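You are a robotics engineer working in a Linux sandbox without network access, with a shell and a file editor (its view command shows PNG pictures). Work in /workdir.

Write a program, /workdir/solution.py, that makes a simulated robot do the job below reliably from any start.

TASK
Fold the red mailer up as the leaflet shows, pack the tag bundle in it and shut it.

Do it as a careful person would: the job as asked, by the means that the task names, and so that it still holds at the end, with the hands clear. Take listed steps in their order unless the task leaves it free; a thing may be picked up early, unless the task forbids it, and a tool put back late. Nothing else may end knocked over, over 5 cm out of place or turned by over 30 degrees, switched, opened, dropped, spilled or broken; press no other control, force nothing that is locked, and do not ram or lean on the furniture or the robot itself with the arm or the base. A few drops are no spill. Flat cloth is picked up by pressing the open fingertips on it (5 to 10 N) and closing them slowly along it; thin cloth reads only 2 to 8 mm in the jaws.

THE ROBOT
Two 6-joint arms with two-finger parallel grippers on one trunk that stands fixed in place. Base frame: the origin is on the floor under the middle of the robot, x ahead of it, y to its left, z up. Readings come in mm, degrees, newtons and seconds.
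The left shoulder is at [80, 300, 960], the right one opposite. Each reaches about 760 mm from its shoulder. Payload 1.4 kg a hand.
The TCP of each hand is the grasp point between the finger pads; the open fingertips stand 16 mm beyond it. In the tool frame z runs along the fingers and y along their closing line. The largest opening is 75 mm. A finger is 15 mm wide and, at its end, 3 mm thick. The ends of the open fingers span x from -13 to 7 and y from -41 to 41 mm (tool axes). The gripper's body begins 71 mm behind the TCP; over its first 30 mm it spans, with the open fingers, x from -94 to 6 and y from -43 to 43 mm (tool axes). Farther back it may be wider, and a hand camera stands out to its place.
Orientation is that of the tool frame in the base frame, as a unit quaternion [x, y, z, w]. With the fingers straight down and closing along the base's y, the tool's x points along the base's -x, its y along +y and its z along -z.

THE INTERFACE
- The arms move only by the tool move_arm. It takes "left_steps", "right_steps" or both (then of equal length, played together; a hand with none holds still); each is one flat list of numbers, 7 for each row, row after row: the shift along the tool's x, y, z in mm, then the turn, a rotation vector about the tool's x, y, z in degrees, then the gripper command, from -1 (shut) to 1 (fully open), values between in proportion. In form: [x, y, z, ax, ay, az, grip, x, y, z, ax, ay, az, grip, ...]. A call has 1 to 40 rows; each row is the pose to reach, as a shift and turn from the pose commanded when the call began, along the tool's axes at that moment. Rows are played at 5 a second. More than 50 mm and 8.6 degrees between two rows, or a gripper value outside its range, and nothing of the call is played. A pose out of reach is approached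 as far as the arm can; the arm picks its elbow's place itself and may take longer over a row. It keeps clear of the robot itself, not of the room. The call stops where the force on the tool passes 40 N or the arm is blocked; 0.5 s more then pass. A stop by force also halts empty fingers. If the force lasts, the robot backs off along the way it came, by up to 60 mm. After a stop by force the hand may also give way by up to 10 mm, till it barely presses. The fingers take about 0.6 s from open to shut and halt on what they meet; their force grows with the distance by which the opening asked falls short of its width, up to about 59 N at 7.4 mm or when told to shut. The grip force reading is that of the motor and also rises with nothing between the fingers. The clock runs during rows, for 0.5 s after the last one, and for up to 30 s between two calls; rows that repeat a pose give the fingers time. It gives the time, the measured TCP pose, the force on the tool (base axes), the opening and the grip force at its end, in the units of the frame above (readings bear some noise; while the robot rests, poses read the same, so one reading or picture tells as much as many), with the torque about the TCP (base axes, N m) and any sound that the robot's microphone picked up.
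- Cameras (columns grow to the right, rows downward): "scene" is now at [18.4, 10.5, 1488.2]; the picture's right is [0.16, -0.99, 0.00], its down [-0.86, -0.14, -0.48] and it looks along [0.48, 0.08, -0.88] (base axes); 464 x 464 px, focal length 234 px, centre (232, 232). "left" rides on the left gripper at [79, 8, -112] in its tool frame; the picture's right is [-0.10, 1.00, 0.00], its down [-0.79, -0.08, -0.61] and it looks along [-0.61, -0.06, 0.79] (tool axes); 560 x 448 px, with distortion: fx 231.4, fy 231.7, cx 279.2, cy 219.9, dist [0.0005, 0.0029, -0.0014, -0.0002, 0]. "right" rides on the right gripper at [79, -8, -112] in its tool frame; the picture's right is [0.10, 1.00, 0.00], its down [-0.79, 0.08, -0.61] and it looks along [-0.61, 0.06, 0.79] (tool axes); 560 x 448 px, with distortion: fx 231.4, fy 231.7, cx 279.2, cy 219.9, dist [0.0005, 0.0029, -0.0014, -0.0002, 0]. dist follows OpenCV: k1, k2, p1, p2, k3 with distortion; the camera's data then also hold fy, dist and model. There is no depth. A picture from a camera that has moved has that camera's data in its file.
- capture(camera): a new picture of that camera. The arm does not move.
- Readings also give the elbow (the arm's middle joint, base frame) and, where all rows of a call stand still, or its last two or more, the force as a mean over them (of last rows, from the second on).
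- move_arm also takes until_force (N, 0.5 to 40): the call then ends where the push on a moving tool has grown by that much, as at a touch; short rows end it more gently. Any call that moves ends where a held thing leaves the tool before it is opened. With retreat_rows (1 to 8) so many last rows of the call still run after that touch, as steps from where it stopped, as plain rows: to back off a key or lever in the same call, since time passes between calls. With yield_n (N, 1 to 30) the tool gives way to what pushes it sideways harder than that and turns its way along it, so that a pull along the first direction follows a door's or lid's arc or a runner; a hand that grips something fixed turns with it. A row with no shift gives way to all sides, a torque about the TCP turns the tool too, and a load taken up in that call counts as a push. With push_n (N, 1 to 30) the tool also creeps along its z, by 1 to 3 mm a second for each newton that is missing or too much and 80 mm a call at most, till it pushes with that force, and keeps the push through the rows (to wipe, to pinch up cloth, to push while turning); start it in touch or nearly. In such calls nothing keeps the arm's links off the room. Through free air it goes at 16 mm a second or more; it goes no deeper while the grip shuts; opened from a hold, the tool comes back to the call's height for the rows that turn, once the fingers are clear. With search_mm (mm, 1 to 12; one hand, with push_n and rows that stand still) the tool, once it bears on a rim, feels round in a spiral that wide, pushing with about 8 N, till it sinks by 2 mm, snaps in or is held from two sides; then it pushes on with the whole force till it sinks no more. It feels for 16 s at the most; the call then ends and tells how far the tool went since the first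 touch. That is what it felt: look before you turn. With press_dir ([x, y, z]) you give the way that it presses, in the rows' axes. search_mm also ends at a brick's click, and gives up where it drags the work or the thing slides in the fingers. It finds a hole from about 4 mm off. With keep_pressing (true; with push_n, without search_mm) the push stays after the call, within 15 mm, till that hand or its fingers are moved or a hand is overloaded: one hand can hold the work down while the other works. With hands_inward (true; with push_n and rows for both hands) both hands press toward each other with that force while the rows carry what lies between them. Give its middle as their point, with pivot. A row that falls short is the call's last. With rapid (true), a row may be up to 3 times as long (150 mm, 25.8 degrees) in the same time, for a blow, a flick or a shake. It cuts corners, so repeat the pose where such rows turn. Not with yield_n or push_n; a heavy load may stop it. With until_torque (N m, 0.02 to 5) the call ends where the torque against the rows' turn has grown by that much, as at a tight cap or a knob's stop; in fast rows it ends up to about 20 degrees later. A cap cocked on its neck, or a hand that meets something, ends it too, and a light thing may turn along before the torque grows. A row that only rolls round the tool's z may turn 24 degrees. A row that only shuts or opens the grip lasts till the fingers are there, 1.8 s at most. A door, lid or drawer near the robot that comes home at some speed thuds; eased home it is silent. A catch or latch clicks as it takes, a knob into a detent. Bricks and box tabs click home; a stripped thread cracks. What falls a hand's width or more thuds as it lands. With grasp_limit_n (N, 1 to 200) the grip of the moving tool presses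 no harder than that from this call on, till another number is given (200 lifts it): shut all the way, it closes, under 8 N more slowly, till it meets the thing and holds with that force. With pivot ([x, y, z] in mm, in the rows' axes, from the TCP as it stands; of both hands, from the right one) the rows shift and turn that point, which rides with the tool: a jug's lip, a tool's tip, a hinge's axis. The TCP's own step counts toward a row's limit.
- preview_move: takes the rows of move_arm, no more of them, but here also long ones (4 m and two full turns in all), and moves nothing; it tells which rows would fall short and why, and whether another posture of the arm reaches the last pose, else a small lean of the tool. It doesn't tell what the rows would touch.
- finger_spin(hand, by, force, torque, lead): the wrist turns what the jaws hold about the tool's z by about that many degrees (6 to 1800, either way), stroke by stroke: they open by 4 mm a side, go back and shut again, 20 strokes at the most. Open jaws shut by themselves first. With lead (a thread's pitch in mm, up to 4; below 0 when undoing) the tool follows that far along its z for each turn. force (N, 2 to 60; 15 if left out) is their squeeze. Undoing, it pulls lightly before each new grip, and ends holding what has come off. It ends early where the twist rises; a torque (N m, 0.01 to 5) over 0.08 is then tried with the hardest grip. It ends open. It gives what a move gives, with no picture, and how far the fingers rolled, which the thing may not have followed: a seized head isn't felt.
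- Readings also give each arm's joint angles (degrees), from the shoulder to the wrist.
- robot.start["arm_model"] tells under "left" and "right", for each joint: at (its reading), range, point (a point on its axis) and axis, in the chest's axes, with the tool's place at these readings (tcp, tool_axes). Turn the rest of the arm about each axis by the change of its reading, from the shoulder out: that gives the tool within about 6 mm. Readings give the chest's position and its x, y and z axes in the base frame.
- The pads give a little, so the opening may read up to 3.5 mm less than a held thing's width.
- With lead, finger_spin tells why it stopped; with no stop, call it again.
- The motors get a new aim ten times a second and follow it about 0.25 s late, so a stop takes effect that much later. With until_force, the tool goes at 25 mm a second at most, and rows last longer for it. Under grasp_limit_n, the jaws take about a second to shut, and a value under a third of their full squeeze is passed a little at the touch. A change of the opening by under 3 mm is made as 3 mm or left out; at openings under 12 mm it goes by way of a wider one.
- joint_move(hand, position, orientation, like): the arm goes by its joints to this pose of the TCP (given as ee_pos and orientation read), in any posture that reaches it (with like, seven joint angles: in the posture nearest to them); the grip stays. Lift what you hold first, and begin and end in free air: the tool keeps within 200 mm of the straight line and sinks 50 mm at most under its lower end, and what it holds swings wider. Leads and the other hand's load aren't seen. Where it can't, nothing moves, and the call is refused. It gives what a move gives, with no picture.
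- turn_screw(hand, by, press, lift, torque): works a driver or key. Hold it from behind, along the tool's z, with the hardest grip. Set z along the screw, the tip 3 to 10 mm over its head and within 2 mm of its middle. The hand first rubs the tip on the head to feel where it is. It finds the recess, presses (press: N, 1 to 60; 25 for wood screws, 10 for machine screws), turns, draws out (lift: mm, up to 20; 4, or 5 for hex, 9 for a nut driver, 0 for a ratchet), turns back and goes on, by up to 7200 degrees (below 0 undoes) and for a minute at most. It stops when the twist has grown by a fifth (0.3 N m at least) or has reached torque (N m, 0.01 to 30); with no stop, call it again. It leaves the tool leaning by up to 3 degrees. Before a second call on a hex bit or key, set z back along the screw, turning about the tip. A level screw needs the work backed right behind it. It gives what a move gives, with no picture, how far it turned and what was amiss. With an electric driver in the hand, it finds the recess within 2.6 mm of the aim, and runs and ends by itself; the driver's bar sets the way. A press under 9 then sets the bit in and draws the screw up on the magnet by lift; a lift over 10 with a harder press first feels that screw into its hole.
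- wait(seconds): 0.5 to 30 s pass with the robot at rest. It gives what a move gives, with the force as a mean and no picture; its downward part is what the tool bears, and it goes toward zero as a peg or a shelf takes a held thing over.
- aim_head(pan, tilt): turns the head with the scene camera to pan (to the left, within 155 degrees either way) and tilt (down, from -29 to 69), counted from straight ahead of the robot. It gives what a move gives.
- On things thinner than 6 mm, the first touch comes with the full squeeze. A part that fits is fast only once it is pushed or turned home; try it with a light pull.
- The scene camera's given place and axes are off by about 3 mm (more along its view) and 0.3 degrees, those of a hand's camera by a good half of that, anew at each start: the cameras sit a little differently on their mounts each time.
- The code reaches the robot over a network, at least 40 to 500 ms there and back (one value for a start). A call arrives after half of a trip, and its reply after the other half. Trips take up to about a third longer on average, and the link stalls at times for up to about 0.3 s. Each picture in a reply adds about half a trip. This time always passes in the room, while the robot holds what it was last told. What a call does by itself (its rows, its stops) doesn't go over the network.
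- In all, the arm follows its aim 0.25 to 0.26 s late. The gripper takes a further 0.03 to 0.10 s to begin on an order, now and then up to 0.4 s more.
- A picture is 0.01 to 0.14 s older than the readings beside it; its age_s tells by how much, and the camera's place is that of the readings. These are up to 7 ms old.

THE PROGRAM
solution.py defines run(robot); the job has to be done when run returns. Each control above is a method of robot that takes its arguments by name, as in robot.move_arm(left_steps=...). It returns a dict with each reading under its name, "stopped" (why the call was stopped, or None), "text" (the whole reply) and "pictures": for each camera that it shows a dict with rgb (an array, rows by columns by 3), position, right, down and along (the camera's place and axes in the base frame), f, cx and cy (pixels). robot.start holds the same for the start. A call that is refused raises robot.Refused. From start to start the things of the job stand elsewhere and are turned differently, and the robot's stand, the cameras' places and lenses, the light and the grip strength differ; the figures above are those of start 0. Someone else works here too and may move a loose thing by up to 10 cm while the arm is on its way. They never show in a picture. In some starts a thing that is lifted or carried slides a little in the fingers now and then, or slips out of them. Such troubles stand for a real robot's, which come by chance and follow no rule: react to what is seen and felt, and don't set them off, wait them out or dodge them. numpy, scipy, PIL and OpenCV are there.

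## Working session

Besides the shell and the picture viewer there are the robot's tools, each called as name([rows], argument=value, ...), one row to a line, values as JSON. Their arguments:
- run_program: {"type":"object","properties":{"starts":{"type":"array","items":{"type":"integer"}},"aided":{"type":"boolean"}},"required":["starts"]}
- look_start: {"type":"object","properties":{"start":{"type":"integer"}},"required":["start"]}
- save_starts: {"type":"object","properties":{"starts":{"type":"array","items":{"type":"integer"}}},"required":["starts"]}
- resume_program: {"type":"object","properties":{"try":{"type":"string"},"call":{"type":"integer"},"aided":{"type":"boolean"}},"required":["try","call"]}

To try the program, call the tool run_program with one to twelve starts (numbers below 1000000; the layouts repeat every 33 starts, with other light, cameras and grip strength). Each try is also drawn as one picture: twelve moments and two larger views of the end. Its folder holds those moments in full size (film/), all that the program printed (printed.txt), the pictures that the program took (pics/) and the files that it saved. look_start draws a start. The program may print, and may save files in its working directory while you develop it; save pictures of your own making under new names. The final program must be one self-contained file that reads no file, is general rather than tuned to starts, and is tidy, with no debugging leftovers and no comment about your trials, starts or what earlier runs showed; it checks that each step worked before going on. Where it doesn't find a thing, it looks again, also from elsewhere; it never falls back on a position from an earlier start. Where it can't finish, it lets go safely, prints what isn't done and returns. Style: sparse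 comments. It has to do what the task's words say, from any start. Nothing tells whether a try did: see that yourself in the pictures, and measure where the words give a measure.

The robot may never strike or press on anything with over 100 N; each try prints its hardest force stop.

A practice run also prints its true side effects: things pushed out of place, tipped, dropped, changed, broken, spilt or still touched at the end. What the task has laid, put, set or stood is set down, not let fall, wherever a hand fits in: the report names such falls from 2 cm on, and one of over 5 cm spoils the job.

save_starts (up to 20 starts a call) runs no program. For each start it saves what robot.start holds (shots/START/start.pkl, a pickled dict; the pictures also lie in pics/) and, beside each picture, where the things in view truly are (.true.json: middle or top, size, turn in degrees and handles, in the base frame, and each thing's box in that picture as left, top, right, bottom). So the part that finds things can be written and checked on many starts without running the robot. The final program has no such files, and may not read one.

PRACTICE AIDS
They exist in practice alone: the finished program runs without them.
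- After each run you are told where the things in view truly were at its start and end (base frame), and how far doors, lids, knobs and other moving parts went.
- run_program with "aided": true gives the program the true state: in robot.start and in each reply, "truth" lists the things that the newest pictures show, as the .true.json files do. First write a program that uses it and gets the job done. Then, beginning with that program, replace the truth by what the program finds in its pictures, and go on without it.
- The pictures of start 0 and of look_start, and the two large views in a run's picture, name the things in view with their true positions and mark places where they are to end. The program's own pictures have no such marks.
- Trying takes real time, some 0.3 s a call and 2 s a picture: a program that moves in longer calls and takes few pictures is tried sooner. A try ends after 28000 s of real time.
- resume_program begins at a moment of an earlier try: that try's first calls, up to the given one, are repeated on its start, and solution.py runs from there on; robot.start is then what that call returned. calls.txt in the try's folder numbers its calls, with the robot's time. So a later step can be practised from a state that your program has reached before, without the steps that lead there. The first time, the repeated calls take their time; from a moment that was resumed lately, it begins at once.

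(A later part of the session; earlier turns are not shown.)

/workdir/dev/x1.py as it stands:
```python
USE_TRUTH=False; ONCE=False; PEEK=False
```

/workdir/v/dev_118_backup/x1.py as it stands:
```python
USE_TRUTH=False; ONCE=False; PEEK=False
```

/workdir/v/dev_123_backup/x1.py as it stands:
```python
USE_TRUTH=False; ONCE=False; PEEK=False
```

```bash
cd /workdir && cat dev/g_eyes.py
```

```text
# ---------------------------------------------------------------- looking

HEAD_AIMS = (10, 60), (-15, 55), (30, 50)
FLAT = doubts()


def camera_pose(hand, cal, mount):
    q, offset, axes = mount
    p, R = true_pose(hand, cal, q)
    return p + R @ (offset + cal[11:14]), R @ spin(cal[14:17]) @ axes


def apart(a, b):
    """How far a thing has moved between two places, its turn counted too."""
    return np.linalg.norm(a.place[:2] - b.place[:2]) + 1.5 * abs(wrap(a.place[2] - b.place[2]))


class Eyes(Hands):
    def __init__(self, robot):
        super().__init__(robot)
        self.scene_error = np.zeros(6)
        self.loose = set()  # the creases that may have moved
        self.sights = []  # for each place of the flat blank: that place and the cameras' poses as it showed them

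    def look(self, camera):
        reply = self.robot.capture(camera=camera)
        self.heard += reply['text']
        view = View(reply['pictures'][camera])
        view.camera = camera
        if camera in HANDS:
            arm = self.arms[camera]
            p, R = fk(camera, arm.q)[:2]
            view.mount = arm.bent(), R.T @ (view.position - p), R.T @ view.axes
            view.position, view.axes = camera_pose(camera, arm.cal, view.mount)
            view.doubt = np.multiply(view.doubt, 1 + np.linalg.norm(arm.aim.push) / 3)
        else:
            view.mount = view.position, view.axes
            view = view.nudged(self.scene_error)
        for hand, arm in self.arms.items():
            links, own = arm_pieces(hand, arm.q, arm.actual())
            # the last piece of a hand is the bracket that its own camera looks out of
            view.hidden |= cv2.dilate(view.paint(own[:-1] if hand == camera else links + own), np.ones((5, 5), np.uint8))
        return view

    def see(self, *guesses, place=(8, 8, 5)):
        """Looks where the mailer stands and how it is folded, starting from each guess at its creases."""
        views = [self.look(camera) for camera in ('scene', *HANDS) if camera == 'scene' or not self.parked(camera)]
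        doubt = doubts(place, self.loose)
        fit = max((Fit(views, self.box.but(guess), doubt) for guess in guesses or [{}]), key=Fit.merit)
        if fit.share < 0.55:
            found = search_mailer(views[0], fit.mailer, self.table.leaflet[0])
            fit = max([fit] + [Fit(views, self.box.but(guess).at_place(found.place), doubt) for guess in guesses or [{}]], key=Fit.merit)
        self.saw(views, guesses, doubt, fit)  #D
        if fit.share < 0.3 or fit.matched < 25:
            raise Trouble("the mailer doesn't show as expected")
        self.box = fit.guess.but({name: fit.mailer.angles[name] for name in self.loose}).at_place(fit.mailer.place)
        self.override()  #D
        return self.box

    def confirm(self):
        planned = self.box
        if apart(self.see(), planned) > 14:
            raise Trouble('the mailer has been moved')

    def find_bundle(self):
        """Finds the bundle from the head, turning it and clearing the view where need be."""
        for attempt in range(3):
            bundle = search_bundle(self.look('scene'))
            if bundle is None and attempt:
                bundle = self.scan_for_bundle()
            if bundle is not None:
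                self.bundle = bundle
                return bundle
            self.park('right', *['left'] * attempt)
        raise Trouble("the tag bundle doesn't show")

    def scan_for_bundle(self):
        for y in (-150, -50, -250):
            try:
                self.travel('right', Aim((380, y, TABLE + 200), frame(pointing(10, 25), (1, 0, 0)) @ spin([0, 0, 180]), OPEN))
            except Trouble:
                continue
            bundle = search_bundle(self.look('right'))
            if bundle is not None:
                return bundle

    def survey(self):
        """Finds the flat blank, the table and the bundle."""
        self.play({hand: self.swing(hand, arm.aim_at(PARK, SHUT)) for hand, arm in self.arms.items()})
        for pan, tilt in HEAD_AIMS:
            self.take(self.robot.aim_head(pan=pan, tilt=tilt), {})
            view = self.look('scene')
            fit = Fit([view], search_mailer(view, Mailer((450, 100, 0))), FLAT)
            if fit.share > 0.6 and fit.matched > 100:
                return self.take_stock(view, fit.mailer)
        raise Trouble("the mailer doesn't show")

    def take_stock(self, view, blank):
        self.box, self.bundle = Mailer(blank.place), search_bundle(view)
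        if self.bundle is not None:
            view.hidden |= cv2.dilate(view.paint([self.bundle.points()]), np.ones((5, 5), np.uint8))
        self.table = search_table(view, blank.at(0, 45))
        self.stocked(view)  #D

    def viewpoints(self, hand, count, seen):
        """Poses, as unlike each other as can be, from which a hand's camera has the blank in view."""
        arm, things, options = self.arms[hand], self.things(), []
        toward = unit((shoulder(hand) - self.box.origin) * (1, 1, 0))
        out = np.degrees(np.arctan2(-toward[1], -toward[0]))
        far = np.linalg.norm((shoulder(hand) - self.box.origin)[:2])
        target = self.box.at(0, 30) + toward * np.clip(far - 520, 0, 160)
        for tilt, azimuth in [(5, 0)] + [(tilt, azimuth) for tilt in (25, 45) for azimuth in (0, -45, 45, -90, 90)]:
            for roll in range(-100, 101, 25):
                R = frame(pointing(out + azimuth, tilt), -pointing(out, 90)) @ spin([0, 0, roll])
                gaze = R @ unit((-0.4, 0, 0.9))
                aim = Aim(target + gaze * min(190 / gaze[2], -190) - R @ vec(79, 0, -128), R)
                aim = aim.shifted(UP * max(TABLE + 65 - aim.p[2], 0))
                q, margin = arm.joints(aim)
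                if margin > 10 and gaze[2] < -0.6 and self.room(hand, [aim], card=things, floor=20) > 10 and self.gaps[4:].min() > 25:
                    options.append((q, aim))
        picked = []
        while len(picked) < min(count, len(options)):
            known = seen + [q for q, _ in picked] or [vec(0, 45, 100, 30, 90, 100)]
            picked.append(max(options, key=lambda o: min(np.linalg.norm((o[0] - q) * (2, 1, 1, 1, 1, 0.6)) for q in known)))
        return [aim for _, aim in sorted(picked, key=lambda o: o[0][5])]

    def sight(self, view):
        """The camera's pose as the flat blank shows it, with the weight of that, or None."""
        view.doubt = 25, 5
        fit = Fit([view], self.box, FLAT / 1000, (40, 40, 30, 24, 16, 16, 10, 6, 4, 3, 2))
        self.sighted(view, fit)  #D
        if fit.share > 0.7 and fit.matched > 60:
            spread = fit.spread[-7:-1, -7:-1] + np.diag(np.repeat((0.4, 0.08), 3) ** 2)
            return view.camera, view.mount, fit.views[0].position, fit.views[0].axes, np.linalg.inv(np.linalg.cholesky(spread))

    def calibrate(self, count):
        """Learns the errors of both arms and all cameras from views of the flat blank."""
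        for _ in range(3):
            self.park()
            blank = self.see()
            earlier, sights = copy.copy(self.sights), []
            self.sights.append((blank, sights))
            for hand in HANDS:
                seen = [s[1][0] for _, group in earlier for s in group if s[0] == hand]
                for aim in self.viewpoints(hand, count, seen):
                    self.travel(hand, aim)
                    sights += filter(None, [self.sight(self.look(hand))])
                self.park(hand)
            view = self.look('scene')
            if apart(Fit([view], blank, FLAT).mailer, blank) < 2.5:
                sights += filter(None, [self.sight(view)])
                return self.adjust()
            self.sights = earlier
        raise Trouble("the mailer doesn't lie still")

    def adjust(self):
        size = len(CAL_MEAN)

        def parts(x):
            return dict(zip(HANDS, (x[:size], x[size:2 * size]))), x[2 * size:2 * size + 6], x[2 * size + 6:].reshape(-1, 3)

        def misfit(x):
            cal, scene, shifts = parts(x)
            rows = [(cal[hand] - CAL_MEAN) / CAL_SD for hand in HANDS] + [scene / np.repeat((3, 0.35), 3)]
            for (blank, sights), shift in zip(self.sights, shifts):
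                turn = spin([0, 0, shift[2]])
                for camera, mount, position, axes, weight in sights:
                    if camera in HANDS:
                        p, R = camera_pose(camera, cal[camera], mount)
                    else:
                        p, R = mount[0] + scene[:3], spin(scene[3:]) @ mount[1]
                    p, R = blank.origin + turn.T @ (p - blank.origin - vec(*shift[:2], 0)), turn.T @ R
                    rows.append(weight @ np.r_[p - position, rotvec(R @ axes.T)])
            return np.concatenate(rows)
        first = np.r_[self.arms['left'].cal, self.arms['right'].cal, self.scene_error, np.zeros(3 * len(self.sights))]
        solved = least_squares(misfit, first, loss='soft_l1', f_scale=3, max_nfev=30)
        self.adjusted(solved)  #D
        cal, self.scene_error, shifts = parts(solved.x)
        for hand, arm in self.arms.items():
            arm.cal = cal[hand]
            arm.aim = arm.aim_at(arm.sent, arm.aim.width)
        self.take_stock(self.look('scene'), Mailer(self.box.place + shifts[-1]))
```

```bash
cd /workdir && sed -n 330,615p dev/k_job.py
```

```text
            pushes = (partial(self.ear_push, s, wall, tilt=tilt) for tilt in (38, 33, 29))
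            name, push = (wall + ' ear', s), choose(pushes, lambda push: hand_gap(push(-27), things).min(), 7, -np.inf)
            self.loose.add(name)
            for dwell in (10, 25, 40):
                first = self.box.angles[name] - 25
                if first > 60:
                    break
                self.travel(hand, push(first, 0).shifted(-40 * push(first).R[:, 2]))
                self.go(hand, push(first, 0), speed=70)
                over = [push(a) for a in np.arange(first + 10, 162, 9)] + [push(162)] * dwell
                self.play({hand: over + [push(a, 0) for a in range(150, 60, -14)]})
                self.let_go(hand, 50)
                self.see({name: 88, wall: 55}, {})
        self.release(OTHER[hand])

    # ------------------------------------------------------------ side walls

    def side_lean(self, s, lean, slant=None):
        slant = np.interp(lean, (-20, 0), (slant or self.slant, SLANTS[0]))
        return self.box.R @ spin([0, s * lean, 0]) @ spin([slant, 0, 0]) @ frame(-UP, (0, -1, 0))

    def side_edge(self, s, angle):
        box, R = self.box, self.side_lean(s, 4)
        return (Aim(box.at(s * (131 + 47 * cos(angle)), -22, 47 * sin(angle) + 0.2), R, 40, tip=pad(R, box.way(s, 0), 40) + (6, 0, 0)),
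                box.way(-s * cos(angle), 0, -sin(angle)))

    def side_push(self, s, outer, over, lean=0, width=SHUT, reach=23, share=1.0):
        """One finger on the inner wall, which is turned by over against the outer wall."""
        box = self.box
        bent = box.but(side_angles(s, outer, over / 2, over / 2))
        p, R = bent.at(s * (INNER + reach), -6, 0, ('inner', s)), self.side_lean(s, lean)
        arms = [box.local(p) - box.local(bent.at(s * u, 0, 0.8, on)) for u, on in ((SIDE, 'bottom'), (130, ('top', s)))]
        force = np.linalg.solve([(-a[2], s * a[0]) for a in arms], [moment('outer', outer), moment('top', over / 2)])
        force *= share * min(1, 4.5 / max(np.linalg.norm(force), 1e-6))
        tip = pad(R, box.way(-s, 0), width + np.interp(outer + over, (170, 200), (5.6, 0))) + (5, 0, 0)
        return Aim(p, R, width, box.way(s * force[0], 0, force[1]), tip)

    def lift_side(self, s):
        for _ in range(6):
            if self.box.at(s * END, 0, 0, ('inner', s))[2] > TABLE + 11 or self.box.angles['outer', s] > 30:
                return
            self.go(WORKER[s], *self.pry(WORKER[s], partial(self.side_edge, s), np.arange(4, 77, 6), lambda a: 4), speed=60)
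            self.see(side_angles(s, 0, 17, 3), side_angles(s, 0, 0, 0))
        raise Trouble("a side doesn't lift")

    def roll_side(self, s, held, ease):
        hand, way, push = WORKER[s], self.box.way, partial(self.side_push, s)
        if self.box.angles['outer', s] < 75:
            under = push(0, 25, 50, share=0)
            self.travel(hand, under.shifted(way(s * 45, 0, 25)))
            self.go(hand, under.shifted(way(s * 30, 0)), under, push(10, 42, 50, share=0.5), push(35, 50, 45), push(50, 54, 35),
                    push(65, 60, 22, 25), push(80, 66, 10, 45), push(90, 75, 0, 56, 30), speed=45)
        else:
            self.travel(hand, push(90, 75, 0, 56, 30, 0).shifted(UP * 20))
        if 'front' in self.loose:
            # walls that lean in would prop the top strip
            front, back = (self.box.angles[wall] for wall in WALLS)
            over = np.clip(max(front, back) - 88, 0, 3) + ease
            self.press_walls(held, OTHER[hand], 1.6 * over, np.clip((back - front) / 2, -3, 3), 17 - 2.5 * over)
        self.go(hand, *[push(*x, 32) for x in ((88, 105, -5, 56), (88, 130, -12, 54), (90, 152, -20, 42))], speed=45)
        self.peek()  #D

    def press_walls(self, held, hand, wider, aside, force):
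        self.go(hand, *[held.but(width=max(held.width + wider, SHUT), push=self.box.way(0, aside, -force))] * 3, speed=30)
        self.peek()  #D

    def side_pinch(self, s, u, z, width=None, slant=None):
        """One finger at this place on the inner wall, the other on the outer wall's top edge."""
        R, gap = self.side_lean(s, -20, slant), (SIDE + CARD / 2 - u) * cos(20) + (48.6 - z) * sin(20)
        return Aim(self.box.at(s * u, -6, z), R, gap if width is None else width, tip=pad(R, self.box.way(-s, 0), gap) + (5, 0, 0))

    def side_room(self, s, held, slant):
        pinches = [self.side_pinch(s, u, z, slant=slant) for u, z in ((62, 19), (75, 8))]
        return self.room(WORKER[s], pinches, held.but(push=-UP * 8), alone=False)

    def lock_side(self, s, held):
        """Pinches the doubled wall and slides down it till the tab drops into its slot; whether it has."""
        hand, pinch = WORKER[s], partial(self.side_pinch, s)
        self.heard, shut = '', pinch(75.2, 22.5, SHUT)
        self.go(hand, pinch(62, 19), pinch(62, 19), speed=40)
        self.go(hand, pinch(68, 20.5, SHUT), *[shut] * 4, grasp_limit_n=30)
        self.peek()  #D
        for squeeze, down in ((5, 12), (18, 21)):
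            if 'click' not in self.heard:
                self.go(hand, shut, shut, shut.shifted(-UP * down), speed=15, grasp_limit_n=squeeze)
                self.peek()  #D
            # it only takes while the front and back walls are square
            for press in ((0, 0, 17), (-3, 0, 20), (-3, 4, 20), (-3, -4, 20), (6, 0, 9), (0, 0, 14), (-7, 0, 23)):
                if 'click' not in self.heard and 'front' in self.loose:
                    self.press_walls(held, OTHER[hand], *press)
        self.go(hand, shut.shifted(-UP * 5), *[shut.shifted(-UP * 5, width=34)] * 3, grasp_limit_n=200)
        self.go(hand, shut.shifted(UP * 35, width=34), shut.shifted(self.box.way(s * 25, 0, 60), width=34), speed=90)
        return 'click' in self.heard

    def tab_shows(self, s):
        """Whether the holding hand's camera sees a side's white tab out of its slot."""
        view = self.look(WORKER[-s])
        sweep = np.array([self.box.at(s * u, v, z) for u, z in ((72, 3), (48, 3), (28, 30), (36, 40)) for v in (-7, 7)])
        green = view.rgb[..., 1][view.paint([sweep]) > view.hidden]
        return len(green) < 100 or (green > 1.7 * np.median(green) + 30).sum() > 6

    def side(self, s):
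        self.centre_box()
        self.loose |= set(side_angles(s, 0, 0, 0))
        push, self.slant = partial(self.side_push, s), SLANTS[0]
        if 'front' in self.loose:
            self.raise_walls(-s)
        else:
            self.steady(-s, [self.side_edge(s, 76)[0], push(90, 75, 0, 56, 30), push(90, 152, -20, 42, 32), push(90, 180, -20, 12, 25)])
        held = self.arms[WORKER[-s]].aim
        self.slant = choose(SLANTS, partial(self.side_room, s, held), 14, -np.inf)
        print('    slant', self.slant, round(self.side_room(s, held, self.slant)))  #D
        done = dict.fromkeys([*side_angles(s, 0, 0, 0), ('front ear', s), ('back ear', s), *WALLS], 90)
        self.lift_side(s)
        for ease in (0, 1, -1):
            self.roll_side(s, held, ease)
            self.box = self.box.but(done)
            if not self.lock_side(s, held):
                self.press_walls(held, WORKER[-s], 0, 0, 17)
                tab = self.tab_shows(s)
                if self.see({}, side_angles(s, 88, 55, 85), side_angles(s, 60, 50, 60)).angles['outer', s] < 84 or tab:
                    continue
            self.box, self.loose = self.box.but(done), self.loose - set(done)
            return self.release(WORKER[-s])
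        raise Trouble("a side wall's tab doesn't go into its slot")

    # ------------------------------------------------------------ lid

    def wing_tilt(self, s, turn):
        return self.box.R @ spin([0, 0, -s * turn]) @ frame((-s * sin(50), 0, -cos(50)), (s, 0, 0))

    def wing_grip(self, s, angle, width=SHUT):
        p = self.box.but({'lid': 0, ('wing', s): angle}).at(s * (WING + 16), LID + 48, CARD / 2, ('wing', s))
        return Aim(p, self.wing_tilt(s, angle), width, tip=vec(-5, 0, 16))

    def wing_squeeze(self, s, angle, lid=0, behind=0, reach=23):
        """The front finger on the wing, the other one behind the lid."""
        box = self.box.but({'lid': 0})
        p, R = box.but({('wing', s): angle, 'lid': lid}).at(s * (WING + reach), LID + 52, 0, ('wing', s)), self.wing_tilt(s, 0)
        width = box.local(p, 'lid')[2] + behind
        tip = pad(R, box.way(0, -1), width + np.interp(angle, (70, 110), (5.6, 0))) - (6, 0, 0)
        return Aim(p, R, width, box.way(-s * np.interp(angle, (60, 100, 140), (0, 3.5, 0)), 0), tip)

    def turn_wing(self, s):
        hand, grip, way = WORKER[s], partial(self.wing_grip, s), self.box.way
        start = grip(0, 60).shifted(way(0, 8))
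        self.travel(hand, start.shifted(way(s * 45, 0, 15)))
        self.go(hand, start, grip(0, 30), *[grip(0)] * 3, speed=80, grasp_limit_n=25)
        self.play({hand: [grip(a) for a in np.linspace(5, 116, 23)]})
        self.pause(6)
        self.play({hand: [grip(a) for a in np.linspace(109, 66, 7)] + [grip(66, 16)] * 2})
        self.go(hand, grip(66, 16).shifted(way(s * 22, -30, 10)), speed=80)
        self.go(hand, self.wing_squeeze(s, 60, 0, 40).shifted(way(s * 45, -6, 5)))

    def squeeze_wing(self, s, most):
        hand, squeeze, way = WORKER[s], partial(self.wing_squeeze, s), self.box.way
        first, lid = min(self.box.angles['wing', s], 70), self.box.angles['lid']
        start = squeeze(first, lid, 40, 27)
        self.travel(hand, start.shifted(way(s * 45, -6, 5)))
        self.go(hand, start.shifted(way(s * 12, 0)), speed=80)
        self.go(hand, squeeze(80, lid, 40, 26), squeeze(95, lid / 2 - 4, 38, 24), squeeze(115, -13, 36), squeeze(128, -8, 15),
                squeeze(142), squeeze(most), squeeze(most), speed=45, grasp_limit_n=25)
        self.pause(4)
        self.peek()  #D
        loose = squeeze(most).about(POINT).but(width=62).shifted(way(0, -17))
        self.go(hand, loose, loose.shifted(way(s * 75, 0, 15)), speed=60)

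    def wing(self, s):
        name, grip = ('wing', s), partial(self.wing_grip, s)
        self.centre_box()
        self.loose.add(name)
        self.steady(-s, [grip(0), grip(60), grip(115), self.wing_squeeze(s, 165)])
        for most in (159, 159, 164, 169, 174):
            self.turn_wing(s) if self.box.angles[name] < 40 else self.squeeze_wing(s, most)
            # a wing that stands out more would jam on the side wall
            if self.see(*({name: a, 'lid': -3} for a in (88, 62, 0))).angles[name] > 84.5:
                self.loose.remove(name)
                return self.release(WORKER[-s])
        raise Trouble("a wing doesn't stay folded")

    def tuck_grip(self, lid, tuck, width=SHUT):
        box = self.box.but({'lid': lid, 'tuck': tuck})
        return Aim(box.at(-25, TUCK + 12, CARD / 2, 'tuck'), frame(box.way(0, -1, 0, 'tuck'), box.way(-1, 0)), width)

    def tuck_squeeze(self, lid, tuck, tilt=8, behind=0, reach=28, force=0):
        """One finger on the tuck flap, the other behind or on the lid."""
        box = self.box.but({'lid': lid, 'tuck': tuck})
        lean = np.interp(self.bench_place[0], (410, 480), (16, 25))
        p, R = box.at(-12, TUCK + reach, 0, 'tuck'), box.R @ spin([tilt, 0, 0]) @ frame((sin(lean), 0, -cos(lean)), (-1, 0, 0))
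        width = box.local(p, 'lid')[2] / cos(lid - tilt) + behind
        tip = pad(R, box.way(0, -1), width + np.interp(tuck + lid - tilt, (70, 110), (5.6, 0))) + (6, 0, 0)
        return Aim(p, R, width, unit(box.at(-12, LID, 0, 'lid') - p) * force, tip)

    def lid_press(self, lid, tilt, width, force):
        p, R = self.box.but({'lid': lid}).at(-12, TUCK - 26, 0, 'lid'), self.tuck_squeeze(lid, 90, tilt).R
        return Aim(p, R, width, -UP * force, pad(R, self.box.way(0, 1), width) + (6, 0, 0))

    def fold_tuck(self):
        """Creases the tuck flap; whether it has."""
        hand, grip, box = 'left', self.tuck_grip, self.box
        tilts, out = np.clip(box.angles['tuck'] - 10, 8, 45) + np.arange(0, 25, 6), box.way(0, 45, 0, 'tuck')

        def wide(tilt):
            return grip(0, tilt, 70).but(p=box.at(-25, TUCK + 12, CARD / 2, 'tuck'))
        tilt = choose(tilts, lambda tilt: self.room(hand, [wide(tilt).shifted(out)]), 4)
        self.travel(hand, wide(tilt).shifted(out))
        self.go(hand, wide(tilt), grip(4, tilt, 30), *[grip(4, tilt)] * 3, speed=80, grasp_limit_n=25)
        self.play({hand: [grip(4 - 30 * t, tilt + (108 - tilt) * t) for t in np.linspace(0.05, 1, 22)]})
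        self.pause(6)
        held = self.arms[hand].width > CARD / 2
        self.play({hand: [grip(-26 + 28 * t, 108 - 47 * t) for t in np.linspace(0.12, 1, 8)] + [grip(2, 61, 24)] * 2})
        self.go(hand, grip(2, 61, 24).shifted(-grip(2, 61).R[:, 2] * 40), speed=80)
        self.see({'lid': -4, 'tuck': 60}, {'lid': -8})
        if held:
            self.box = self.box.but({'tuck': 61})
        return self.box.angles['tuck'] > 35

    def lid_lift(self, angle):
        """The shut fingers below the lid, so far round its crease."""
        radius = np.interp(angle, (0, 84), (80, 98))
        return Aim(self.box.at(-42, WALL - radius * sin(angle), 47 + radius * cos(angle)), self.tuck_squeeze(0, 90, 43).R)

    def reopen_lid(self):
        sweep = [self.lid_lift(a) for a in np.arange(min(self.box.angles['lid'] + 35, 84), -18, -7)]
        self.steady(1, sweep[::2], (82, -42), SHUT)
        self.travel('left', sweep[0].shifted(self.box.way(0, -35, 10)))
        self.go('left', *sweep, speed=50)
        self.pause(3)
        self.let_go('left')
        self.see(*({'lid': -3, 'tuck': a} for a in (45, 20, 0)))
        self.let_go('right')
        self.park()

    def bend_tuck(self):
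        """Takes the tuck flap and the upright lid between the fingers, and bends the flap in."""
        hand, grip, squeeze = 'left', self.tuck_grip, self.tuck_squeeze
        self.steady(1, [grip(4, 8), grip(-11, 58), grip(-26, 108), squeeze(15, 64, 0, 25), squeeze(0, 165)], (78, -31), 12)
        if not any(self.fold_tuck() for _ in range(2)):
            raise Trouble("the tuck flap doesn't fold")
        start = squeeze(self.box.angles['lid'] - 3, 58, 8, 25, 31)
        self.travel(hand, start.shifted(self.box.way(0, 8, 20)))
        self.go(hand, start.shifted(self.box.way(0, 4, 4)), squeeze(8, 60, 4, 25, 31, 0.5), squeeze(16, 68, -2, 20, 30, 1),
                squeeze(20, 80, -8, 15, force=2), squeeze(22, 95, -8, 10, force=3), squeeze(22, 106, -8, 8, force=4),
                speed=45, grasp_limit_n=40)
        # the opening that clamps the flap at the right angle depends on where the finger has landed on it
        crease, arm = self.see({'lid': 22, 'tuck': 104}).at(-12, TUCK, CARD / 2, 'lid'), self.arms[hand]
        reach = np.clip(np.linalg.norm((arm.actual(arm.aim.tip).p - crease) @ self.box.R[:, 1:]), 16, 35)
        print('    reach', round(reach, 1))  #D
        self.go(hand, *[squeeze(24, TUCKED, -8, reach=reach, force=2)] * 4, speed=45)
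        self.peek()  #D
        self.let_go('right')
        return reach

    def lid(self):
        hand, press = 'left', self.lid_press
        self.loose |= {'lid', 'tuck'}
        if self.box.angles['lid'] < 68:
            self.centre_box()
            if self.box.angles['lid'] > 12:
                self.reopen_lid()
            reach = self.bend_tuck()
            self.play({hand: [self.tuck_squeeze(a, TUCKED, a - 32, reach=reach) for a in range(27, 76, 4)]})
            self.peek()  #D
            self.go(hand, press(75, 25, 42, 2), speed=45)
        else:
            self.travel(hand, press(50, 5, 52, 0))
        self.go(hand, press(78, 5, 52, 3), speed=45)
        self.go(hand, press(89, 0, 56, 5), press(93, 0, 56, 10), press(93, 0, 56, 10), speed=30)
        self.peek()  #D
        self.box = self.box.but({'lid': 91, 'tuck': 88})
        self.park('right')
        # a crease that is held for a while springs back less
        self.pause(8)
        self.let_go(hand, 110)
        self.inspect_lid()

    def inspect_lid(self):
        """Looks at the lid from above, then from the side."""
        outcomes = [{'lid': lid, 'tuck': tuck} for lid, tuck in ((90, 88), (72, 75), (50, 60), (15, 60))]
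        box = self.see(*outcomes, place=(15, 15, 8))
        self.park()
        self.travel('right', self.wing_squeeze(1, 60, 0, 40).but(p=box.at(150, 0, 75)))
        if self.see(*outcomes).angles['lid'] > 84:
            self.loose -= {'lid', 'tuck'}
        self.park('right')
```

```bash
cd /workdir && ./mk.sh dev/x1.py && cat dev/dbg.py | head -120 && cat l && cat sheet.py | head -30
```

```text
import builtins, pickle, time, traceback, base64
np.set_printoptions(precision=1, suppress=True, linewidth=200)
_out = open('out.txt', 'w')
def print(*a):
    builtins.print(*a, file=_out, flush=True)
TN = {'front wall':'front','back wall':'back','lid':'lid','tuck flap':'tuck'}
for _s,_n in ((-1,'left'),(1,'right')):
    for _a,_b in (('outer wall','outer'),('wall top','top'),('inner wall','inner'),('front ear','front ear'),('back ear','back ear'),('lid wing','wing')): TN[f'{_n} {_a}']=(_b,_s)
PIV={'front':(0,-46),'back':(0,46),'lid':(0,93.1),'tuck':(0,182.7)}
for _s in(-1,1): PIV.update({('outer',_s):(_s*80.8,0),('top',_s):(_s*127.8,0),('inner',_s):(_s*132.55,0),('front ear',_s):(_s*78.4,-70),('back ear',_s):(_s*78.4,70),('wing',_s):(_s*72.4,137.1)})
def short(n): return n if isinstance(n,str) else 'LR'[n[1]>0]+''.join(w[0] for w in n[0].split())
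def fmt(ang,only=None): return ' '.join(f'{short(k)}={ang[k]:.0f}' for k in CREASES if k in ang and abs(ang[k])>0.9 and (only is None or k in only))
class Spy:
    def __init__(self, robot):
        self.robot=robot; self.start=robot.start; self.Refused=robot.Refused; self.n=0; self.ang={}; self.m=None; self.t=0; self.bundle=None; self.tilt=0; self.z=741; self.seen={}; self.piv={}; self.place=None; self.shots=0
        self.note(robot.start)
    def note(self,r):
        self.t=r.get('time',self.t); tr=r.get('truth') or []; self.truth=tr
        for t in tr:
            nm=t['name'].replace('red mailer ','')
            if nm in TN: self.seen[TN[nm]]=t['now']; self.piv[TN[nm]]=t['pivot']
            if nm=='tag bundle': self.bundle=t
            if t['name']=='red mailer': self.place=np.array([*t['centre'][:2],t['yaw']]); self.tilt=t['tilt']; self.z=t['centre'][2]
        for t in tr:
            for sd,nm in ((-1,'left'),(1,'right')):
                if t['name']==f'red mailer {nm} inner wall' and ('top',sd) not in self.seen and abs(self.seen.get(('outer',sd),self.ang.get(('outer',sd),0)))<5:
                    self.seen['top',sd]=float(np.degrees(np.arcsin(np.clip((t['centre'][2]-741)/27.5,-1,1)))-t['now']*0.83)
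        self.ang.update(self.seen); self.m=None
    def true(self,base=None):
        if self.place is None and not self.piv: return None
        ang={**(base.angles if base else self.ang),**self.seen}; x0=self.place if self.place is not None else base.place; w=1 if self.place is not None else 0.01
        def f(x):
            m=Mailer(x,ang); return np.concatenate([w*(x-x0)]+[(m.at(*PIV[k],0.8,on=k)-p)[:2] for k,p in self.piv.items() if PANELS[k][0]=='bottom' or PANELS[k][0] in self.piv])
        return Mailer(least_squares(f,x0,loss='soft_l1').x,ang)
    def __getattr__(self,name):
        def call(**kw):
            r=getattr(self.robot,name)(**kw); self.n+=1
            if name!='capture': self.seen={}; self.piv={}; self.place=None
            if name=='capture': self.note(r); self.last=r['pictures'][kw['camera']]
            else: self.t=r.get('time',self.t)
            extra=[l for l in r['text'].split('\n') if not l.startswith(('left_','right_','time','chest','head','left joints','right joints','taken','every row','stops so far'))]
            if extra and name!='capture': print('   !',self.n,extra)
            if name=='capture' and 'heard' in r['text']: print('   ! capture',self.n,[l for l in extra if 'heard' in l]); self.M.heard+=r['text']
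            return r
        return call
def pushing(self, tip=POINT):
    p, R, axes, points = fk(self.hand, self.q)
    weight = 1 / vec(1.3, 1.5, 1.5, 0.1, 0.1, 0.1)
    A = levers(axes, points, p + R @ tip) * weight[:, None]
    return np.linalg.lstsq(A, np.radians(self.sent - self.q) * STIFF * weight, rcond=None)[0]
Arm.pushing=pushing
def show(M,h,tag='',tip=None):
    arm=M.arms[h]; m=M.box; a=arm.actual(arm.aim.tip if tip is None else tip)
    print(f"{M.robot.n} {tag} {h[0]} at{m.local(a.p)} err{(a.p-arm.aim.p)@m.R} push{arm.pushing(a.tip)@m.R} F{-arm.force@m.R} w{arm.width}")
def packv(v):
    return dict(jpg=cv2.imencode('.png',v.rgb.astype(np.uint8))[1],hidden=np.packbits(v.hidden),position=v.position,axes=v.axes,focal=v.focal,centre=v.centre,dist=v.dist,camera=v.camera,mount=v.mount)
def dplace(a,b): d=a-b; d[2]=wrap(d[2]); return d
USE_TRUTH=False; PEEK=True; SAVE=True; STOP=99; ONCE=False
class Dev(Job):
    first=0; step=0; offset=np.zeros(3)
    def who(self): return next(f.name for f in traceback.extract_stack()[::-1] if f.name not in('who','saw','see','confirm','peek','bundled','troubled'))
    def saw(self,views,guesses,doubt,fit):
        S=self.robot; t=S.true(fit.mailer); t=self.t=t and t.at_place(t.place+self.offset); m=fit.mailer
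        if SAVE: pickle.dump(dict(views=[packv(v) for v in views],place=self.box.place,angles=self.box.angles,guesses=guesses,doubt=doubt,loose=set(self.loose),true=t and t.place,seen=dict(S.seen),fit=(m.place,m.angles),who=self.who(),step=self.step),open(f'see{S.n:03d}.pk','wb'))
        ang=' '.join(f"{short(k)}={m.angles[k]:.0f}"+(f"/{S.seen[k]:.0f}" if k in S.seen and abs(S.seen[k]-m.angles[k])>4 else '' if k in S.seen else '?') for k in CREASES if k in self.loose or (k in S.seen and abs(S.seen[k]-m.angles[k])>6))
        print(f" {S.n} {self.who()} {''.join(v.camera[0] for v in views)} {m.place.round()} e{dplace(m.place,t.place) if t else ''} {fit.share:.2f}/{fit.matched} {ang}"+(f' tilt{S.tilt}' if S.tilt>1 else ''))
    def override(self):
        if USE_TRUTH and self.t and self.ready:
            if apart(self.t,self.box)>6: self.box=self.box.at_place(self.t.place); print('   PLACE FIXED')
            fix={k:a for k,a in self.robot.seen.items() if k in self.loose and abs(a-self.box.angles[k])>8}
            if fix: self.box=self.box.but(fix); print('   FIXED',fmt(fix))
    def peek(self,*a):
        if not PEEK: return
        S=self.robot; S.capture(camera='scene')
        for h in HANDS:
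            if not self.parked(h) and np.linalg.norm(self.arms[h].aim.push)<15: S.capture(camera=h); show(self,h,'   '+self.who())
        print('       ',S.place,fmt(S.seen,self.loose))
    def stocked(self,view):
        S=self.robot; T=self.table; t=S.true(self.box)
        print(f' {S.n} stock',self.box.place,t and dplace(self.box.place,t.place),'table',T.front,T.right,T.left,T.leaflet)
        if t: self.offset=dplace(self.box.place,t.place)
        self.bundled()
    def bundled(self):
        b,t=self.bundle,self.robot.bundle
        print(f'   {self.robot.n} bundle',b and b.place,t and b and dplace(b.place,np.array([*t['centre'][:2],t['yaw']])+self.offset),t and (t['centre'],t['tilt']))
    def find_bundle(self):
        b=super().find_bundle(); self.bundled(); return b
    def sighted(self,view,fit):
        self.marks=getattr(self,'marks','')+f' {view.camera[0]}{fit.share:.2f}/{fit.matched}/{np.linalg.norm(fit.views[0].position-view.position):.0f}'
    def adjusted(self,solved):
        print('   sights',self.marks,'cost',round(solved.cost,1),'n',len(solved.fun),'shift',solved.x[40:]); self.marks=''
    def troubled(self):
        print('   ',self.robot.n,' < '.join(f'{f.name}:{f.lineno}' for f in traceback.extract_tb(__import__('sys').exc_info()[2])[::-1]),getattr(self,'gaps',''))
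        if ONCE: raise RuntimeError('stop')
    def crashed(self): raise
    def skipped(self,k,name):
        if k<self.first or k>STOP: return True
        self.step=k; print(f'== {k} {name} call {self.robot.n} t={self.robot.t:.0f} cpu={time.process_time():.0f}'); self.keep(k)
    def keep(self,k):
        T=self.table
        pickle.dump(dict(arms={h:(a.cal,a.sent,vars(a.aim)) for h,a in self.arms.items()},box=self.box and (self.box.place,self.box.angles),bundle=self.bundle and self.bundle.place,table=T and (T.front,T.right,T.left,T.leaflet),
            more=dict(first=k,offset=self.offset,loose=self.loose,scene_error=self.scene_error,ready=self.ready,packed=self.packed),n=self.robot.n),open(f'state{k}.pk','wb'))
    def restore(self):
        st=pickle.loads(base64.b64decode(STATE))
        for h,(cal,sent,aim) in st['arms'].items():
            a=self.arms[h]; a.cal=cal; a.sent=sent; a.aim=Aim(**aim)
        self.box=Mailer(*st['box']); self.bundle=None if st['bundle'] is None else Bundle(st['bundle']); self.table=Table(*st['table']); vars(self).update(st['more']); self.robot.n=st['n']
def main(M,S): print('left:',M.work())
def run(robot):
    S=Spy(robot); M=S.M=Dev(S)
    try:
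        if 'STATE' in globals(): M.restore()
        main(M,S)
    except Exception:
        print('' if ONCE and 'RuntimeError: stop' in traceback.format_exc() else traceback.format_exc()[-900:])
    print(f'== end call {S.n} t={S.t:.0f} cpu={time.process_time():.0f}')
#!/bin/bash
# l RUN N : tail of each start's log
for d in runs/$1_*; do echo "#### $d"; grep -v '^   *\[\|^[0-9]*    \|sights' $d/out.txt | tail -${2:-8} | cut -c1-${3:-175}; done
import sys,glob,pickle,cv2,numpy as np,os
# usage: sheet.py run names... [-c cols] [-s scale] [-r x0,y0,x1,y1]
a=sys.argv[1:]; opt={'-c':3,'-s':1.0,'-r':None,'-o':'v/a.png'}
for k in list(opt):
    if k in a:
        i=a.index(k); opt[k]=a[i+1]; del a[i:i+2]
run=f'runs/{a[0]}' if os.path.isdir(f'runs/{a[0]}') else sorted(glob.glob(f'runs/{a[0]}*'))[-1] if a[0]!='last' else sorted(glob.glob('runs/*'))[-1]
ims=[]
for n in a[1:]:
    fs=sorted(glob.glob(f'{run}/{n}.pkl'),key=os.path.getmtime) or sorted(glob.glob(f'{run}/{n}.png')) or sorted(glob.glob(f'{run}/pics/{n}.png'))
    fs.sort()
    for f in fs:
        im=pickle.load(open(f,'rb'))[0]['rgb'][:,:,::-1].copy() if f.endswith('pkl') else cv2.imread(f)
        if im.shape[:2]==(448,560):
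            im=cv2.rotate(im,cv2.ROTATE_180)
            if opt['-r']:
                x0,y0,x1,y1=map(int,opt['-r'].split(',')); im=im[y0:y1,x0:x1]
        elif im.shape[:2]==(464,464): im=cv2.resize(im[110:334,92:372],(560,448),interpolation=cv2.INTER_CUBIC)
        if ims: im=cv2.resize(im,ims[0].shape[1::-1],interpolation=cv2.INTER_CUBIC)
        else: im=cv2.resize(im,None,fx=float(opt['-s']),fy=float(opt['-s']),interpolation=cv2.INTER_CUBIC)
        im=cv2.convertScaleAbs(im,alpha=1.45)
        cv2.putText(im,os.path.basename(f)[:-4],(4,16),0,0.55,(0,255,255),2)
        ims.append(im)
c=min(int(opt['-c']),len(ims))
while len(ims)%c: ims.append(ims[0]*0)
cv2.imwrite(opt['-o'],np.vstack([np.hstack(ims[i:i+c]) for i in range(0,len(ims),c)]))
```

run_program(starts=[2532,2566], aided=true)

```text
start 2532: the program ran to its end; ended at 735 s after 393 calls; force stops 0; side effects: none; picture: runs/126_start2532/film.png
truly, at the start (base frame, mm): red mailer middle [335.0, 23.0, 741.0], turned -57.0 degrees; tag bundle middle [492.0, -140.0, 751.0], turned -151.0 degrees; red mailer inside top [339.0, 25.0, 742.0], turned -57.0 degrees; red mailer left back ear middle [338.0, 142.0, 741.0], turned to 0.0 degrees (shut 90.0, open 0.0); red mailer left outer wall middle [278.0, 110.0, 741.0], turned to -0.0 degrees (shut 90.0, open 0.0); red mailer left wall top middle [263.0, 131.0, 741.0], turned to -0.0 degrees (shut 90.0, open 0.0); red mailer left inner wall middle [250.0, 152.0, 741.0], turned to -0.0 degrees (shut 90.0, open 0.0); red mailer back wall middle [393.0, 61.0, 741.0], turned to -0.0 degrees (shut 90.0, open 0.0); red mailer left front ear middle [225.0, 67.0, 741.0], turned to -0.0 degrees (shut 90.0, open 0.0); red mailer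 left lid wing middle [402.0, 174.0, 741.0], turned to 0.0 degrees (shut 90.0, open 0.0); red mailer lid middle [450.0, 99.0, 741.0], turned to -0.0 degrees (shut 90.0, open 0.0); red mailer front wall middle [278.0, -15.0, 741.0], turned to 0.0 degrees (shut 90.0, open 0.0); red mailer right back ear middle [446.0, -22.0, 741.0], turned to 0.0 degrees (shut 90.0, open 0.0); red mailer tuck flap middle [505.0, 135.0, 741.0], turned to -0.0 degrees (shut 90.0, open 0.0); red mailer right outer wall middle [393.0, -64.0, 741.0], turned to -0.0 degrees (shut 90.0, open 0.0); red mailer right lid wing middle [501.0, 25.0, 741.0], turned to 0.0 degrees (shut 90.0, open 0.0)
truly, at the end (base frame, mm): red mailer inside top [400.0, 76.0, 742.0], turned -86.0 degrees; red mailer left wall top middle [390.0, 155.0, 788.0], turned to 93.2 degrees (shut 90.0, open 0.0); red mailer left outer wall middle [390.0, 157.0, 765.0], turned to 89.4 degrees (shut 90.0, open 0.0); red mailer left inner wall middle [390.0, 152.0, 765.0], turned to 85.9 degrees (shut 90.0, open 0.0); red mailer left lid wing middle [390.0, 149.0, 769.0], turned to 89.0 degrees (shut 90.0, open 0.0)
truly, parts that move: red mailer left back ear turns from 90 (shut) to 0 (open) degrees: 0 at the start, -4.3 to 97.8 on the way, 89.4 at the end; red mailer left outer wall turns from 90 (shut) to 0 (open) degrees: -0 at the start, -0 to 90.6 on the way, 89.4 at the end; red mailer left wall top turns from 90 (shut) to 0 (open) degrees: -0 at the start, -0 to 103.1 on the way, 93.2 at the end; red mailer left inner wall turns from 90 (shut) to 0 (open) degrees: -0 at the start, -0 to 111.2 on the way, 85.9 at the end; red mailer back wall turns from 90 (shut) to 0 (open) degrees: -0 at the start, -0 to 139.7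 on the way, 91.3 at the end; red mailer left front ear turns from 90 (shut) to 0 (open) degrees: -0 at the start, -0.5 to 96.2 on the way, 89.4 at the end; red mailer left lid wing turns from 90 (shut) to 0 (open) degrees: 0 at the start, 0 to 158.5 on the way, 89 at the end; red mailer lid turns from 90 (shut) to 0 (open) degrees: -0 at the start, -44.3 to 91.3 on the way, 91.3 at the end

start 2566: the program ran to its end; ended at 759 s after 377 calls; force stops 0; side effects: none; picture: runs/126_start2566/film.png
truly, at the start (base frame, mm): red mailer middle [528.0, 80.0, 741.0], turned 56.0 degrees; tag bundle middle [631.0, -77.0, 751.0], turned -162.0 degrees; red mailer inside top [524.0, 82.0, 742.0], turned 56.0 degrees; red mailer tuck flap middle [360.0, 194.0, 741.0], turned to -0.0 degrees (shut 90.0, open 0.0); red mailer right lid wing middle [463.0, 232.0, 741.0], turned to 0.0 degrees (shut 90.0, open 0.0); red mailer lid middle [413.0, 157.0, 741.0], turned to -0.0 degrees (shut 90.0, open 0.0)
truly, at the end (base frame, mm): red mailer inside top [406.0, 73.0, 742.0], turned -88.0 degrees; red mailer left wall top middle [399.0, 152.0, 788.0], turned to 92.7 degrees (shut 90.0, open 0.0); red mailer left outer wall middle [399.0, 154.0, 765.0], turned to 89.4 degrees (shut 90.0, open 0.0); red mailer left inner wall middle [399.0, 149.0, 765.0], turned to 86.5 degrees (shut 90.0, open 0.0); red mailer left lid wing middle [398.0, 145.0, 769.0], turned to 93.0 degrees (shut 90.0, open 0.0)
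truly, parts that move: red mailer tuck flap turns from 90 (shut) to 0 (open) degrees: -0 at the start, -0 to 127.8 on the way, 88.1 at the end; red mailer right lid wing turns from 90 (shut) to 0 (open) degrees: 0 at the start, -0.1 to 159.3 on the way, 91.9 at the end; red mailer lid turns from 90 (shut) to 0 (open) degrees: -0 at the start, -44.1 to 91.4 on the way, 91.4 at the end; red mailer back wall turns from 90 (shut) to 0 (open) degrees: -0 at the start, -0.1 to 140.1 on the way, 91.2 at the end; red mailer left back ear turns from 90 (shut) to 0 (open) degrees: 0 at the start, -3.5 to 92.6 on the way, 89.4 at the end; red mailer left lid wing turns from 90 (shut) to 0 (open) degrees: 0 at the start, 0 to 161.6 on the way, 93 at the end; red mailer left outer wall turns from 90 (shut) to 0 (open) degrees: -0 at the start, -0.1 to 90.6 on the way, 89.4 at the end; red mailer left wall top turns from 90 (shut) to 0 (open) degrees: -0 at the start, -0 to 103.2 on the way, 92.7 at the end
```

```bash
cd /workdir && cp v/final_123.py solution.py
```

```text
(no output)
```

```bash
cd /workdir && cmp solution.py v/final_123.py && echo same; grep -v '^   *\[\|^[0-9]*    ' runs/126_start2532/out.txt | cut -c1-150 | head -75; head -5 runs/125_start2532/calls.txt | cut -c1-200
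```

```text
same
== 0 finding the things call 0 t=0 cpu=0
 3 stock [343.9  21.6 -56.5] [ 8.7 -0.9  0.1] table 230 -270 408 [ 610. -158.]
   3 bundle [ 501.  -140.  -151.5] [ 0.3  0.9 -0.6] ([492.0, -140.0, 751.0], 0)
 4 calibrate s [344.  22. -57.] e[-0.3 -0.  -0. ] 0.97/313 
   sights  l1.00/244/26 l0.95/221/18 l0.96/218/17 r0.98/188/4 r0.96/185/5 r0.97/191/6 s0.97/314/7 cost 14.5 n 82 shift [-4.7 -0.3 -0. ]
 20 stock [338.8  21.4 -56.5] [ 3.6 -1.2  0.1] table 222 -270 406 [ 600. -158.]
   20 bundle [ 494.  -141.  -151.5] [-1.6  0.2 -0.6] ([492.0, -140.0, 751.0], 0)
   22 bundle [ 494.  -142.  -151.5] [-1.6 -0.8 -0.6] ([492.0, -140.0, 751.0], 0)
 30 clear_bundle s [339.  21. -57.] e[ 0.  -0.2  0. ] 0.97/312 
   31 bundle [ 553.  -228.  -178.5] [-1.6  0.2  0.4] ([551.0, -227.0, 751.0], 0)
 36 bring_blank slr [340.  21. -57.] e[ 0.8 -0.5 -0.1] 0.98/468 
 42 bring_blank slr [378. 102. -34.] e[ 1.2  0.1 -0.2] 0.97/464 
 48 bring_blank slr [378. 102. -34.] e[ 0.6 -0.4 -0.3] 0.97/337 
 54 bring_blank slr [375. 100.  -6.] e[ 0.6  0.8 -0.2] 0.95/444 
 57 calibrate s [376.  99.  -6.] e[ 1.2  0.6 -0.3] 0.94/305 
   sights  l0.87/212/3 l0.99/152/2 l0.93/210/2 l0.96/188/2 l0.98/251/1 r1.00/197/3 r0.99/194/4 r0.98/286/1 r0.98/260/1 r1.00/234/2 s0.94/305/3 cost 56
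 81 stock [375.3  99.8  -6.3] [ 4.6 -0.2 -0.2] table 226 -270 406 [ 602. -160.]
   81 bundle [ 554.  -227.  -178.5] [-1.6  0.2  0.7] ([551.0, -227.0, 751.0], 0)
== 1 back wall call 81 t=163 cpu=17
 84 hold sr [376.  99.  -6.] e[ 0.7 -0.8  0. ] 0.98/387 back=-1 lid=1
 88 back_wall sr [376. 100.  -6.] e[0.4 0.5 0.1] 0.94/372 back=-0 lid=0
 99 lift_lid slr [374.  99.  -6.] e[-0.9 -0.8  0.2] 0.86/314 back=34 lid=56
 103 pinch_lid slr [377.  99.  -6.] e[ 1.7 -0.4 -0. ] 0.87/360 back=32 lid=57
 109 back_wall slr [376. 100.  -6.] e[0.4 0.2 0.1] 0.91/370 back=84 lid=-3
 115 drag_by_lid sl [320.  96. -79.] e[ 0.   0.1 -0.2] 0.75/310 back=82 lid=1
 118 drag_by_lid sl [318.  98. -79.] e[-0.   0.2 -0.2] 0.73/301 back=83 lid=-2
 122 hold slr [318.  97. -79.] e[ 0.1 -0.5 -0.2] 0.77/451 back=83 lid=-1
 129 attempt s [318.  98. -79.] e[0.6 0.6 0.2] 0.96/307 back=67? lid=-6
== 2 front wall call 129 t=241 cpu=19
 132 hold sr [319.  98. -79.] e[ 0.6  0.2 -0. ] 0.96/442 front=1 back=67 lid=-6
 136 front_wall sr [319.  98. -79.] e[-0.3  0.2 -0. ] 0.95/383 front=2 back=61 lid=-8
 143 front_wall slr [324. 100. -82.] e[-0.2  0.2 -0.1] 0.91/427 front=78 back=60 lid=-8
 151 attempt s [409.  75. -90.] e[0.6 0.1 0.2] 0.88/313 front=76? back=62? lid=-14?
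== 3 left ears call 151 t=288 cpu=21
 154 hold sr [409.  75. -90.] e[ 0.3 -0.2 -0. ] 0.91/479 front=79/67 back=59 lid=-7
 158 ears sr [409.  75. -90.] e[0.2 0.1 0.1] 0.90/435 front=67 back=59 lid=-8
 165 ears slr [409.  76. -90.] e[0.5 0.6 0.2] 0.86/482 front=55 back=60 lid=-9 Lfe=90
 172 ears slr [409.  76. -90.] e[0.5 0.5 0.1] 0.86/538 front=55 back=50 lid=-8 Lfe=91 Lbe=92
 176 attempt s [409.  75. -90.] e[-0.  -0.2  0. ] 0.88/285 front=55? back=49? lid=-9? Lfe=93 Lbe=92
== 4 right ears call 176 t=335 cpu=22
 179 hold sl [409.  75. -90.] e[-0.1 -0.6  0.1] 0.76/403 front=57 back=50 lid=-7 Lfe=93 Lbe=92
 183 ears sl [409.  75. -90.] e[-0.5 -0.4 -0. ] 0.80/371 front=56 back=50 lid=-8 Lfe=91 Lbe=92
 190 ears slr [411.  75. -90.] e[ 1.3 -0.7 -0.1] 0.79/443 front=55 back=50 lid=-8 Lfe=91 Lbe=92 Rfe=93
 197 ears slr [411.  74. -90.] e[ 1.7 -1.  -0.1] 0.82/519 front=56 back=48 lid=-8 Lfe=91 Lbe=92 Rfe=93 Rbe=91
 201 attempt s [410.  75. -90.] e[0.3 0.1 0.2] 0.88/319 front=56? back=48? lid=-9? Lfe=94 Lbe=92 Rfe=97? Rbe=91?
== 5 right side wall call 201 t=380 cpu=23
 204 raise_walls sl [410.  74. -90.] e[ 0.6 -0.9 -0. ] 0.88/407 front=55 back=49 lid=-9 Lfe=97/91 Lbe=91 Ro=0? Rt=1? Ri=-0? Rfe=92 Rbe=91
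 208 raise_walls sl [410.  75. -90.] e[-0.2  0.2 -0.1] 0.88/375 front=71 back=72 lid=-12 Lfe=97 Lbe=91 Ro=1 Rt=1? Ri=-1? Rfe=91 Rbe=90
 211 raise_walls sl [410.  75. -90.] e[ 0.2  0.  -0.1] 0.93/412 front=88 back=92 lid=-11 Lfe=97 Lbe=91 Ro=0 Rt=2? Ri=-3? Rfe=89 Rbe=90
 214 raise_walls sl [410.  74. -90.] e[ 0.3 -0.4  0.2] 0.89/499 front=68 back=67 lid=-12 Lfe=97/91 Lbe=91 Ro=-1 Rt=6? Ri=-3? Rfe=91 Rbe=91
 217 raise_walls sl [411.  74. -90.] e[ 0.8 -0.7  0. ] 0.89/408 front=67 back=68 lid=-11 Lfe=97/91 Lbe=92 Ro=-1? Rt=10? Ri=-8? Rfe=92 Rbe=91
 221 raise_walls sl [410.  75. -90.] e[-0.1  0.1  0.1] 0.88/370 front=70 back=69 lid=-14 Lfe=97/92 Lbe=92 Ro=-0? Rt=9? Ri=-8? Rfe=91 Rbe=91
 224 raise_walls sl [410.  76. -90.] e[0.6 0.6 0.1] 0.90/381 front=81 back=89 lid=-11 Lfe=96 Lbe=92 Ro=-1 Rt=9? Ri=-8? Rfe=92 Rbe=90
 227 raise_walls sl [410.  75. -90.] e[ 0.4  0.2 -0. ] 0.89/390 front=85 back=92 lid=-10 Lfe=96 Lbe=92 Ro=0 Rt=10? Ri=-9? Rfe=91 Rbe=90
 230 raise_walls sl [410.  74. -90.] e[ 0.3 -0.8  0.1] 0.88/501 front=68 back=67 lid=-11 Lfe=96/91 Lbe=93 Ro=-1 Rt=13? Ri=-11? Rfe=92 Rbe=92
 233 raise_walls sl [410.  74. -90.] e[ 0.3 -0.7 -0.1] 0.88/408 front=67 back=68 lid=-11 Lfe=96/91 Lbe=93 Ro=-1? Rt=14? Ri=-13? Rfe=92 Rbe=91
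 237 raise_walls sl [410.  75. -90.] e[ 0.  -0.1  0. ] 0.88/366 front=71 back=70 lid=-14 Lfe=96 Lbe=93 Ro=-0? Rt=14? Ri=-14? Rfe=91 Rbe=90
 240 raise_walls sl [410.  75. -90.] e[0.4 0.2 0.1] 0.92/376 front=87 back=89 lid=-11 Lfe=96 Lbe=93 Ro=-1 Rt=14? Ri=-13? Rfe=90 Rbe=90
 247 lift_side slr [411.  74. -90.] e[ 1.2 -0.7 -0.1] 0.90/514 front=88 back=89 lid=-11 Lfe=96 Lbe=97 Ro=-1 Rt=20 Ri=4 Rfe=99/92 Rbe=95
   ! 255 ['heard: click']
 261 attempt s [411.  75. -90.] e[ 0.4 -0.1  0.1] 0.95/336 lid=-11? Lfe=96/91 Lbe=94
== 6 left side wall call 261 t=455 cpu=26
 264 steady sr [410.  74. -90.] e[-0.4 -1.5  0. ] 0.91/402 lid=-11 Lo=1? Lt=2? Li=-2? Lfe=96/91 Lbe=98/92
 267 steady sr [410.  75. -90.] e[-0.2 -0.   0.3] 0.90/384 lid=-10 Lo=1? Lt=2? Li=-3? Lfe=101/91 Lbe=94
 274 lift_side slr [411.  76. -90.] e[0.1 0.7 0.2] 0.93/568 lid=-11? Lo=-0 Lt=21 Li=5 Lfe=102/91 Lbe=95
   ! 280 ['heard: click']
 286 attempt s [411.  75. -90.] e[ 0.1 -0.4  0.2] 0.94/324 lid=-11?
== 7 packing the tag bundle call 286 t=501 cpu=27
   287 bundle [ 554.  -227.  -178.5] [-1.6  0.2  0.7] ([551.0, -227.0, 751.0], 0)
   289 bundle [ 554.  -230.  -178.5] [-1.6 -2.8  0.7] ([551.0, -227.0, 751.0], 0)
 294 carry_bundle sr [411.  76. -90.] e[ 0.4 -0.3 -0.1] 0.85/398 lid=-10
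 299 pack s [413.  75. -88.] e[-0.1 -0.3  0.2] 0.92/316 lid=-13?
   300 bundle [413.   73.  -88.5] [ 0.4 -0.8  1.7] ([408.0, 74.0, 753.0], 0)
== 8 right wing call 300 t=530 cpu=29
 303 steady sl [414.  75. -88.] e[ 0.5 -0.   0.1] 0.91/388 lid=-14 Rw=-1?
1 2.8 s move_arm
2 4.1 s aim_head
3 4.2 s capture
4 5.5 s capture
5 11.7 s move_arm
```

```bash
cd /workdir && python3 sheet.py 125_start2532 097_scene 100_scene 104_scene 116_scene 120_scene 126_scene 134_scene 137_scene 140_scene 150_scene 152_scene 156_scene -c 4 -s 0.62
```

```text
(no output)
```

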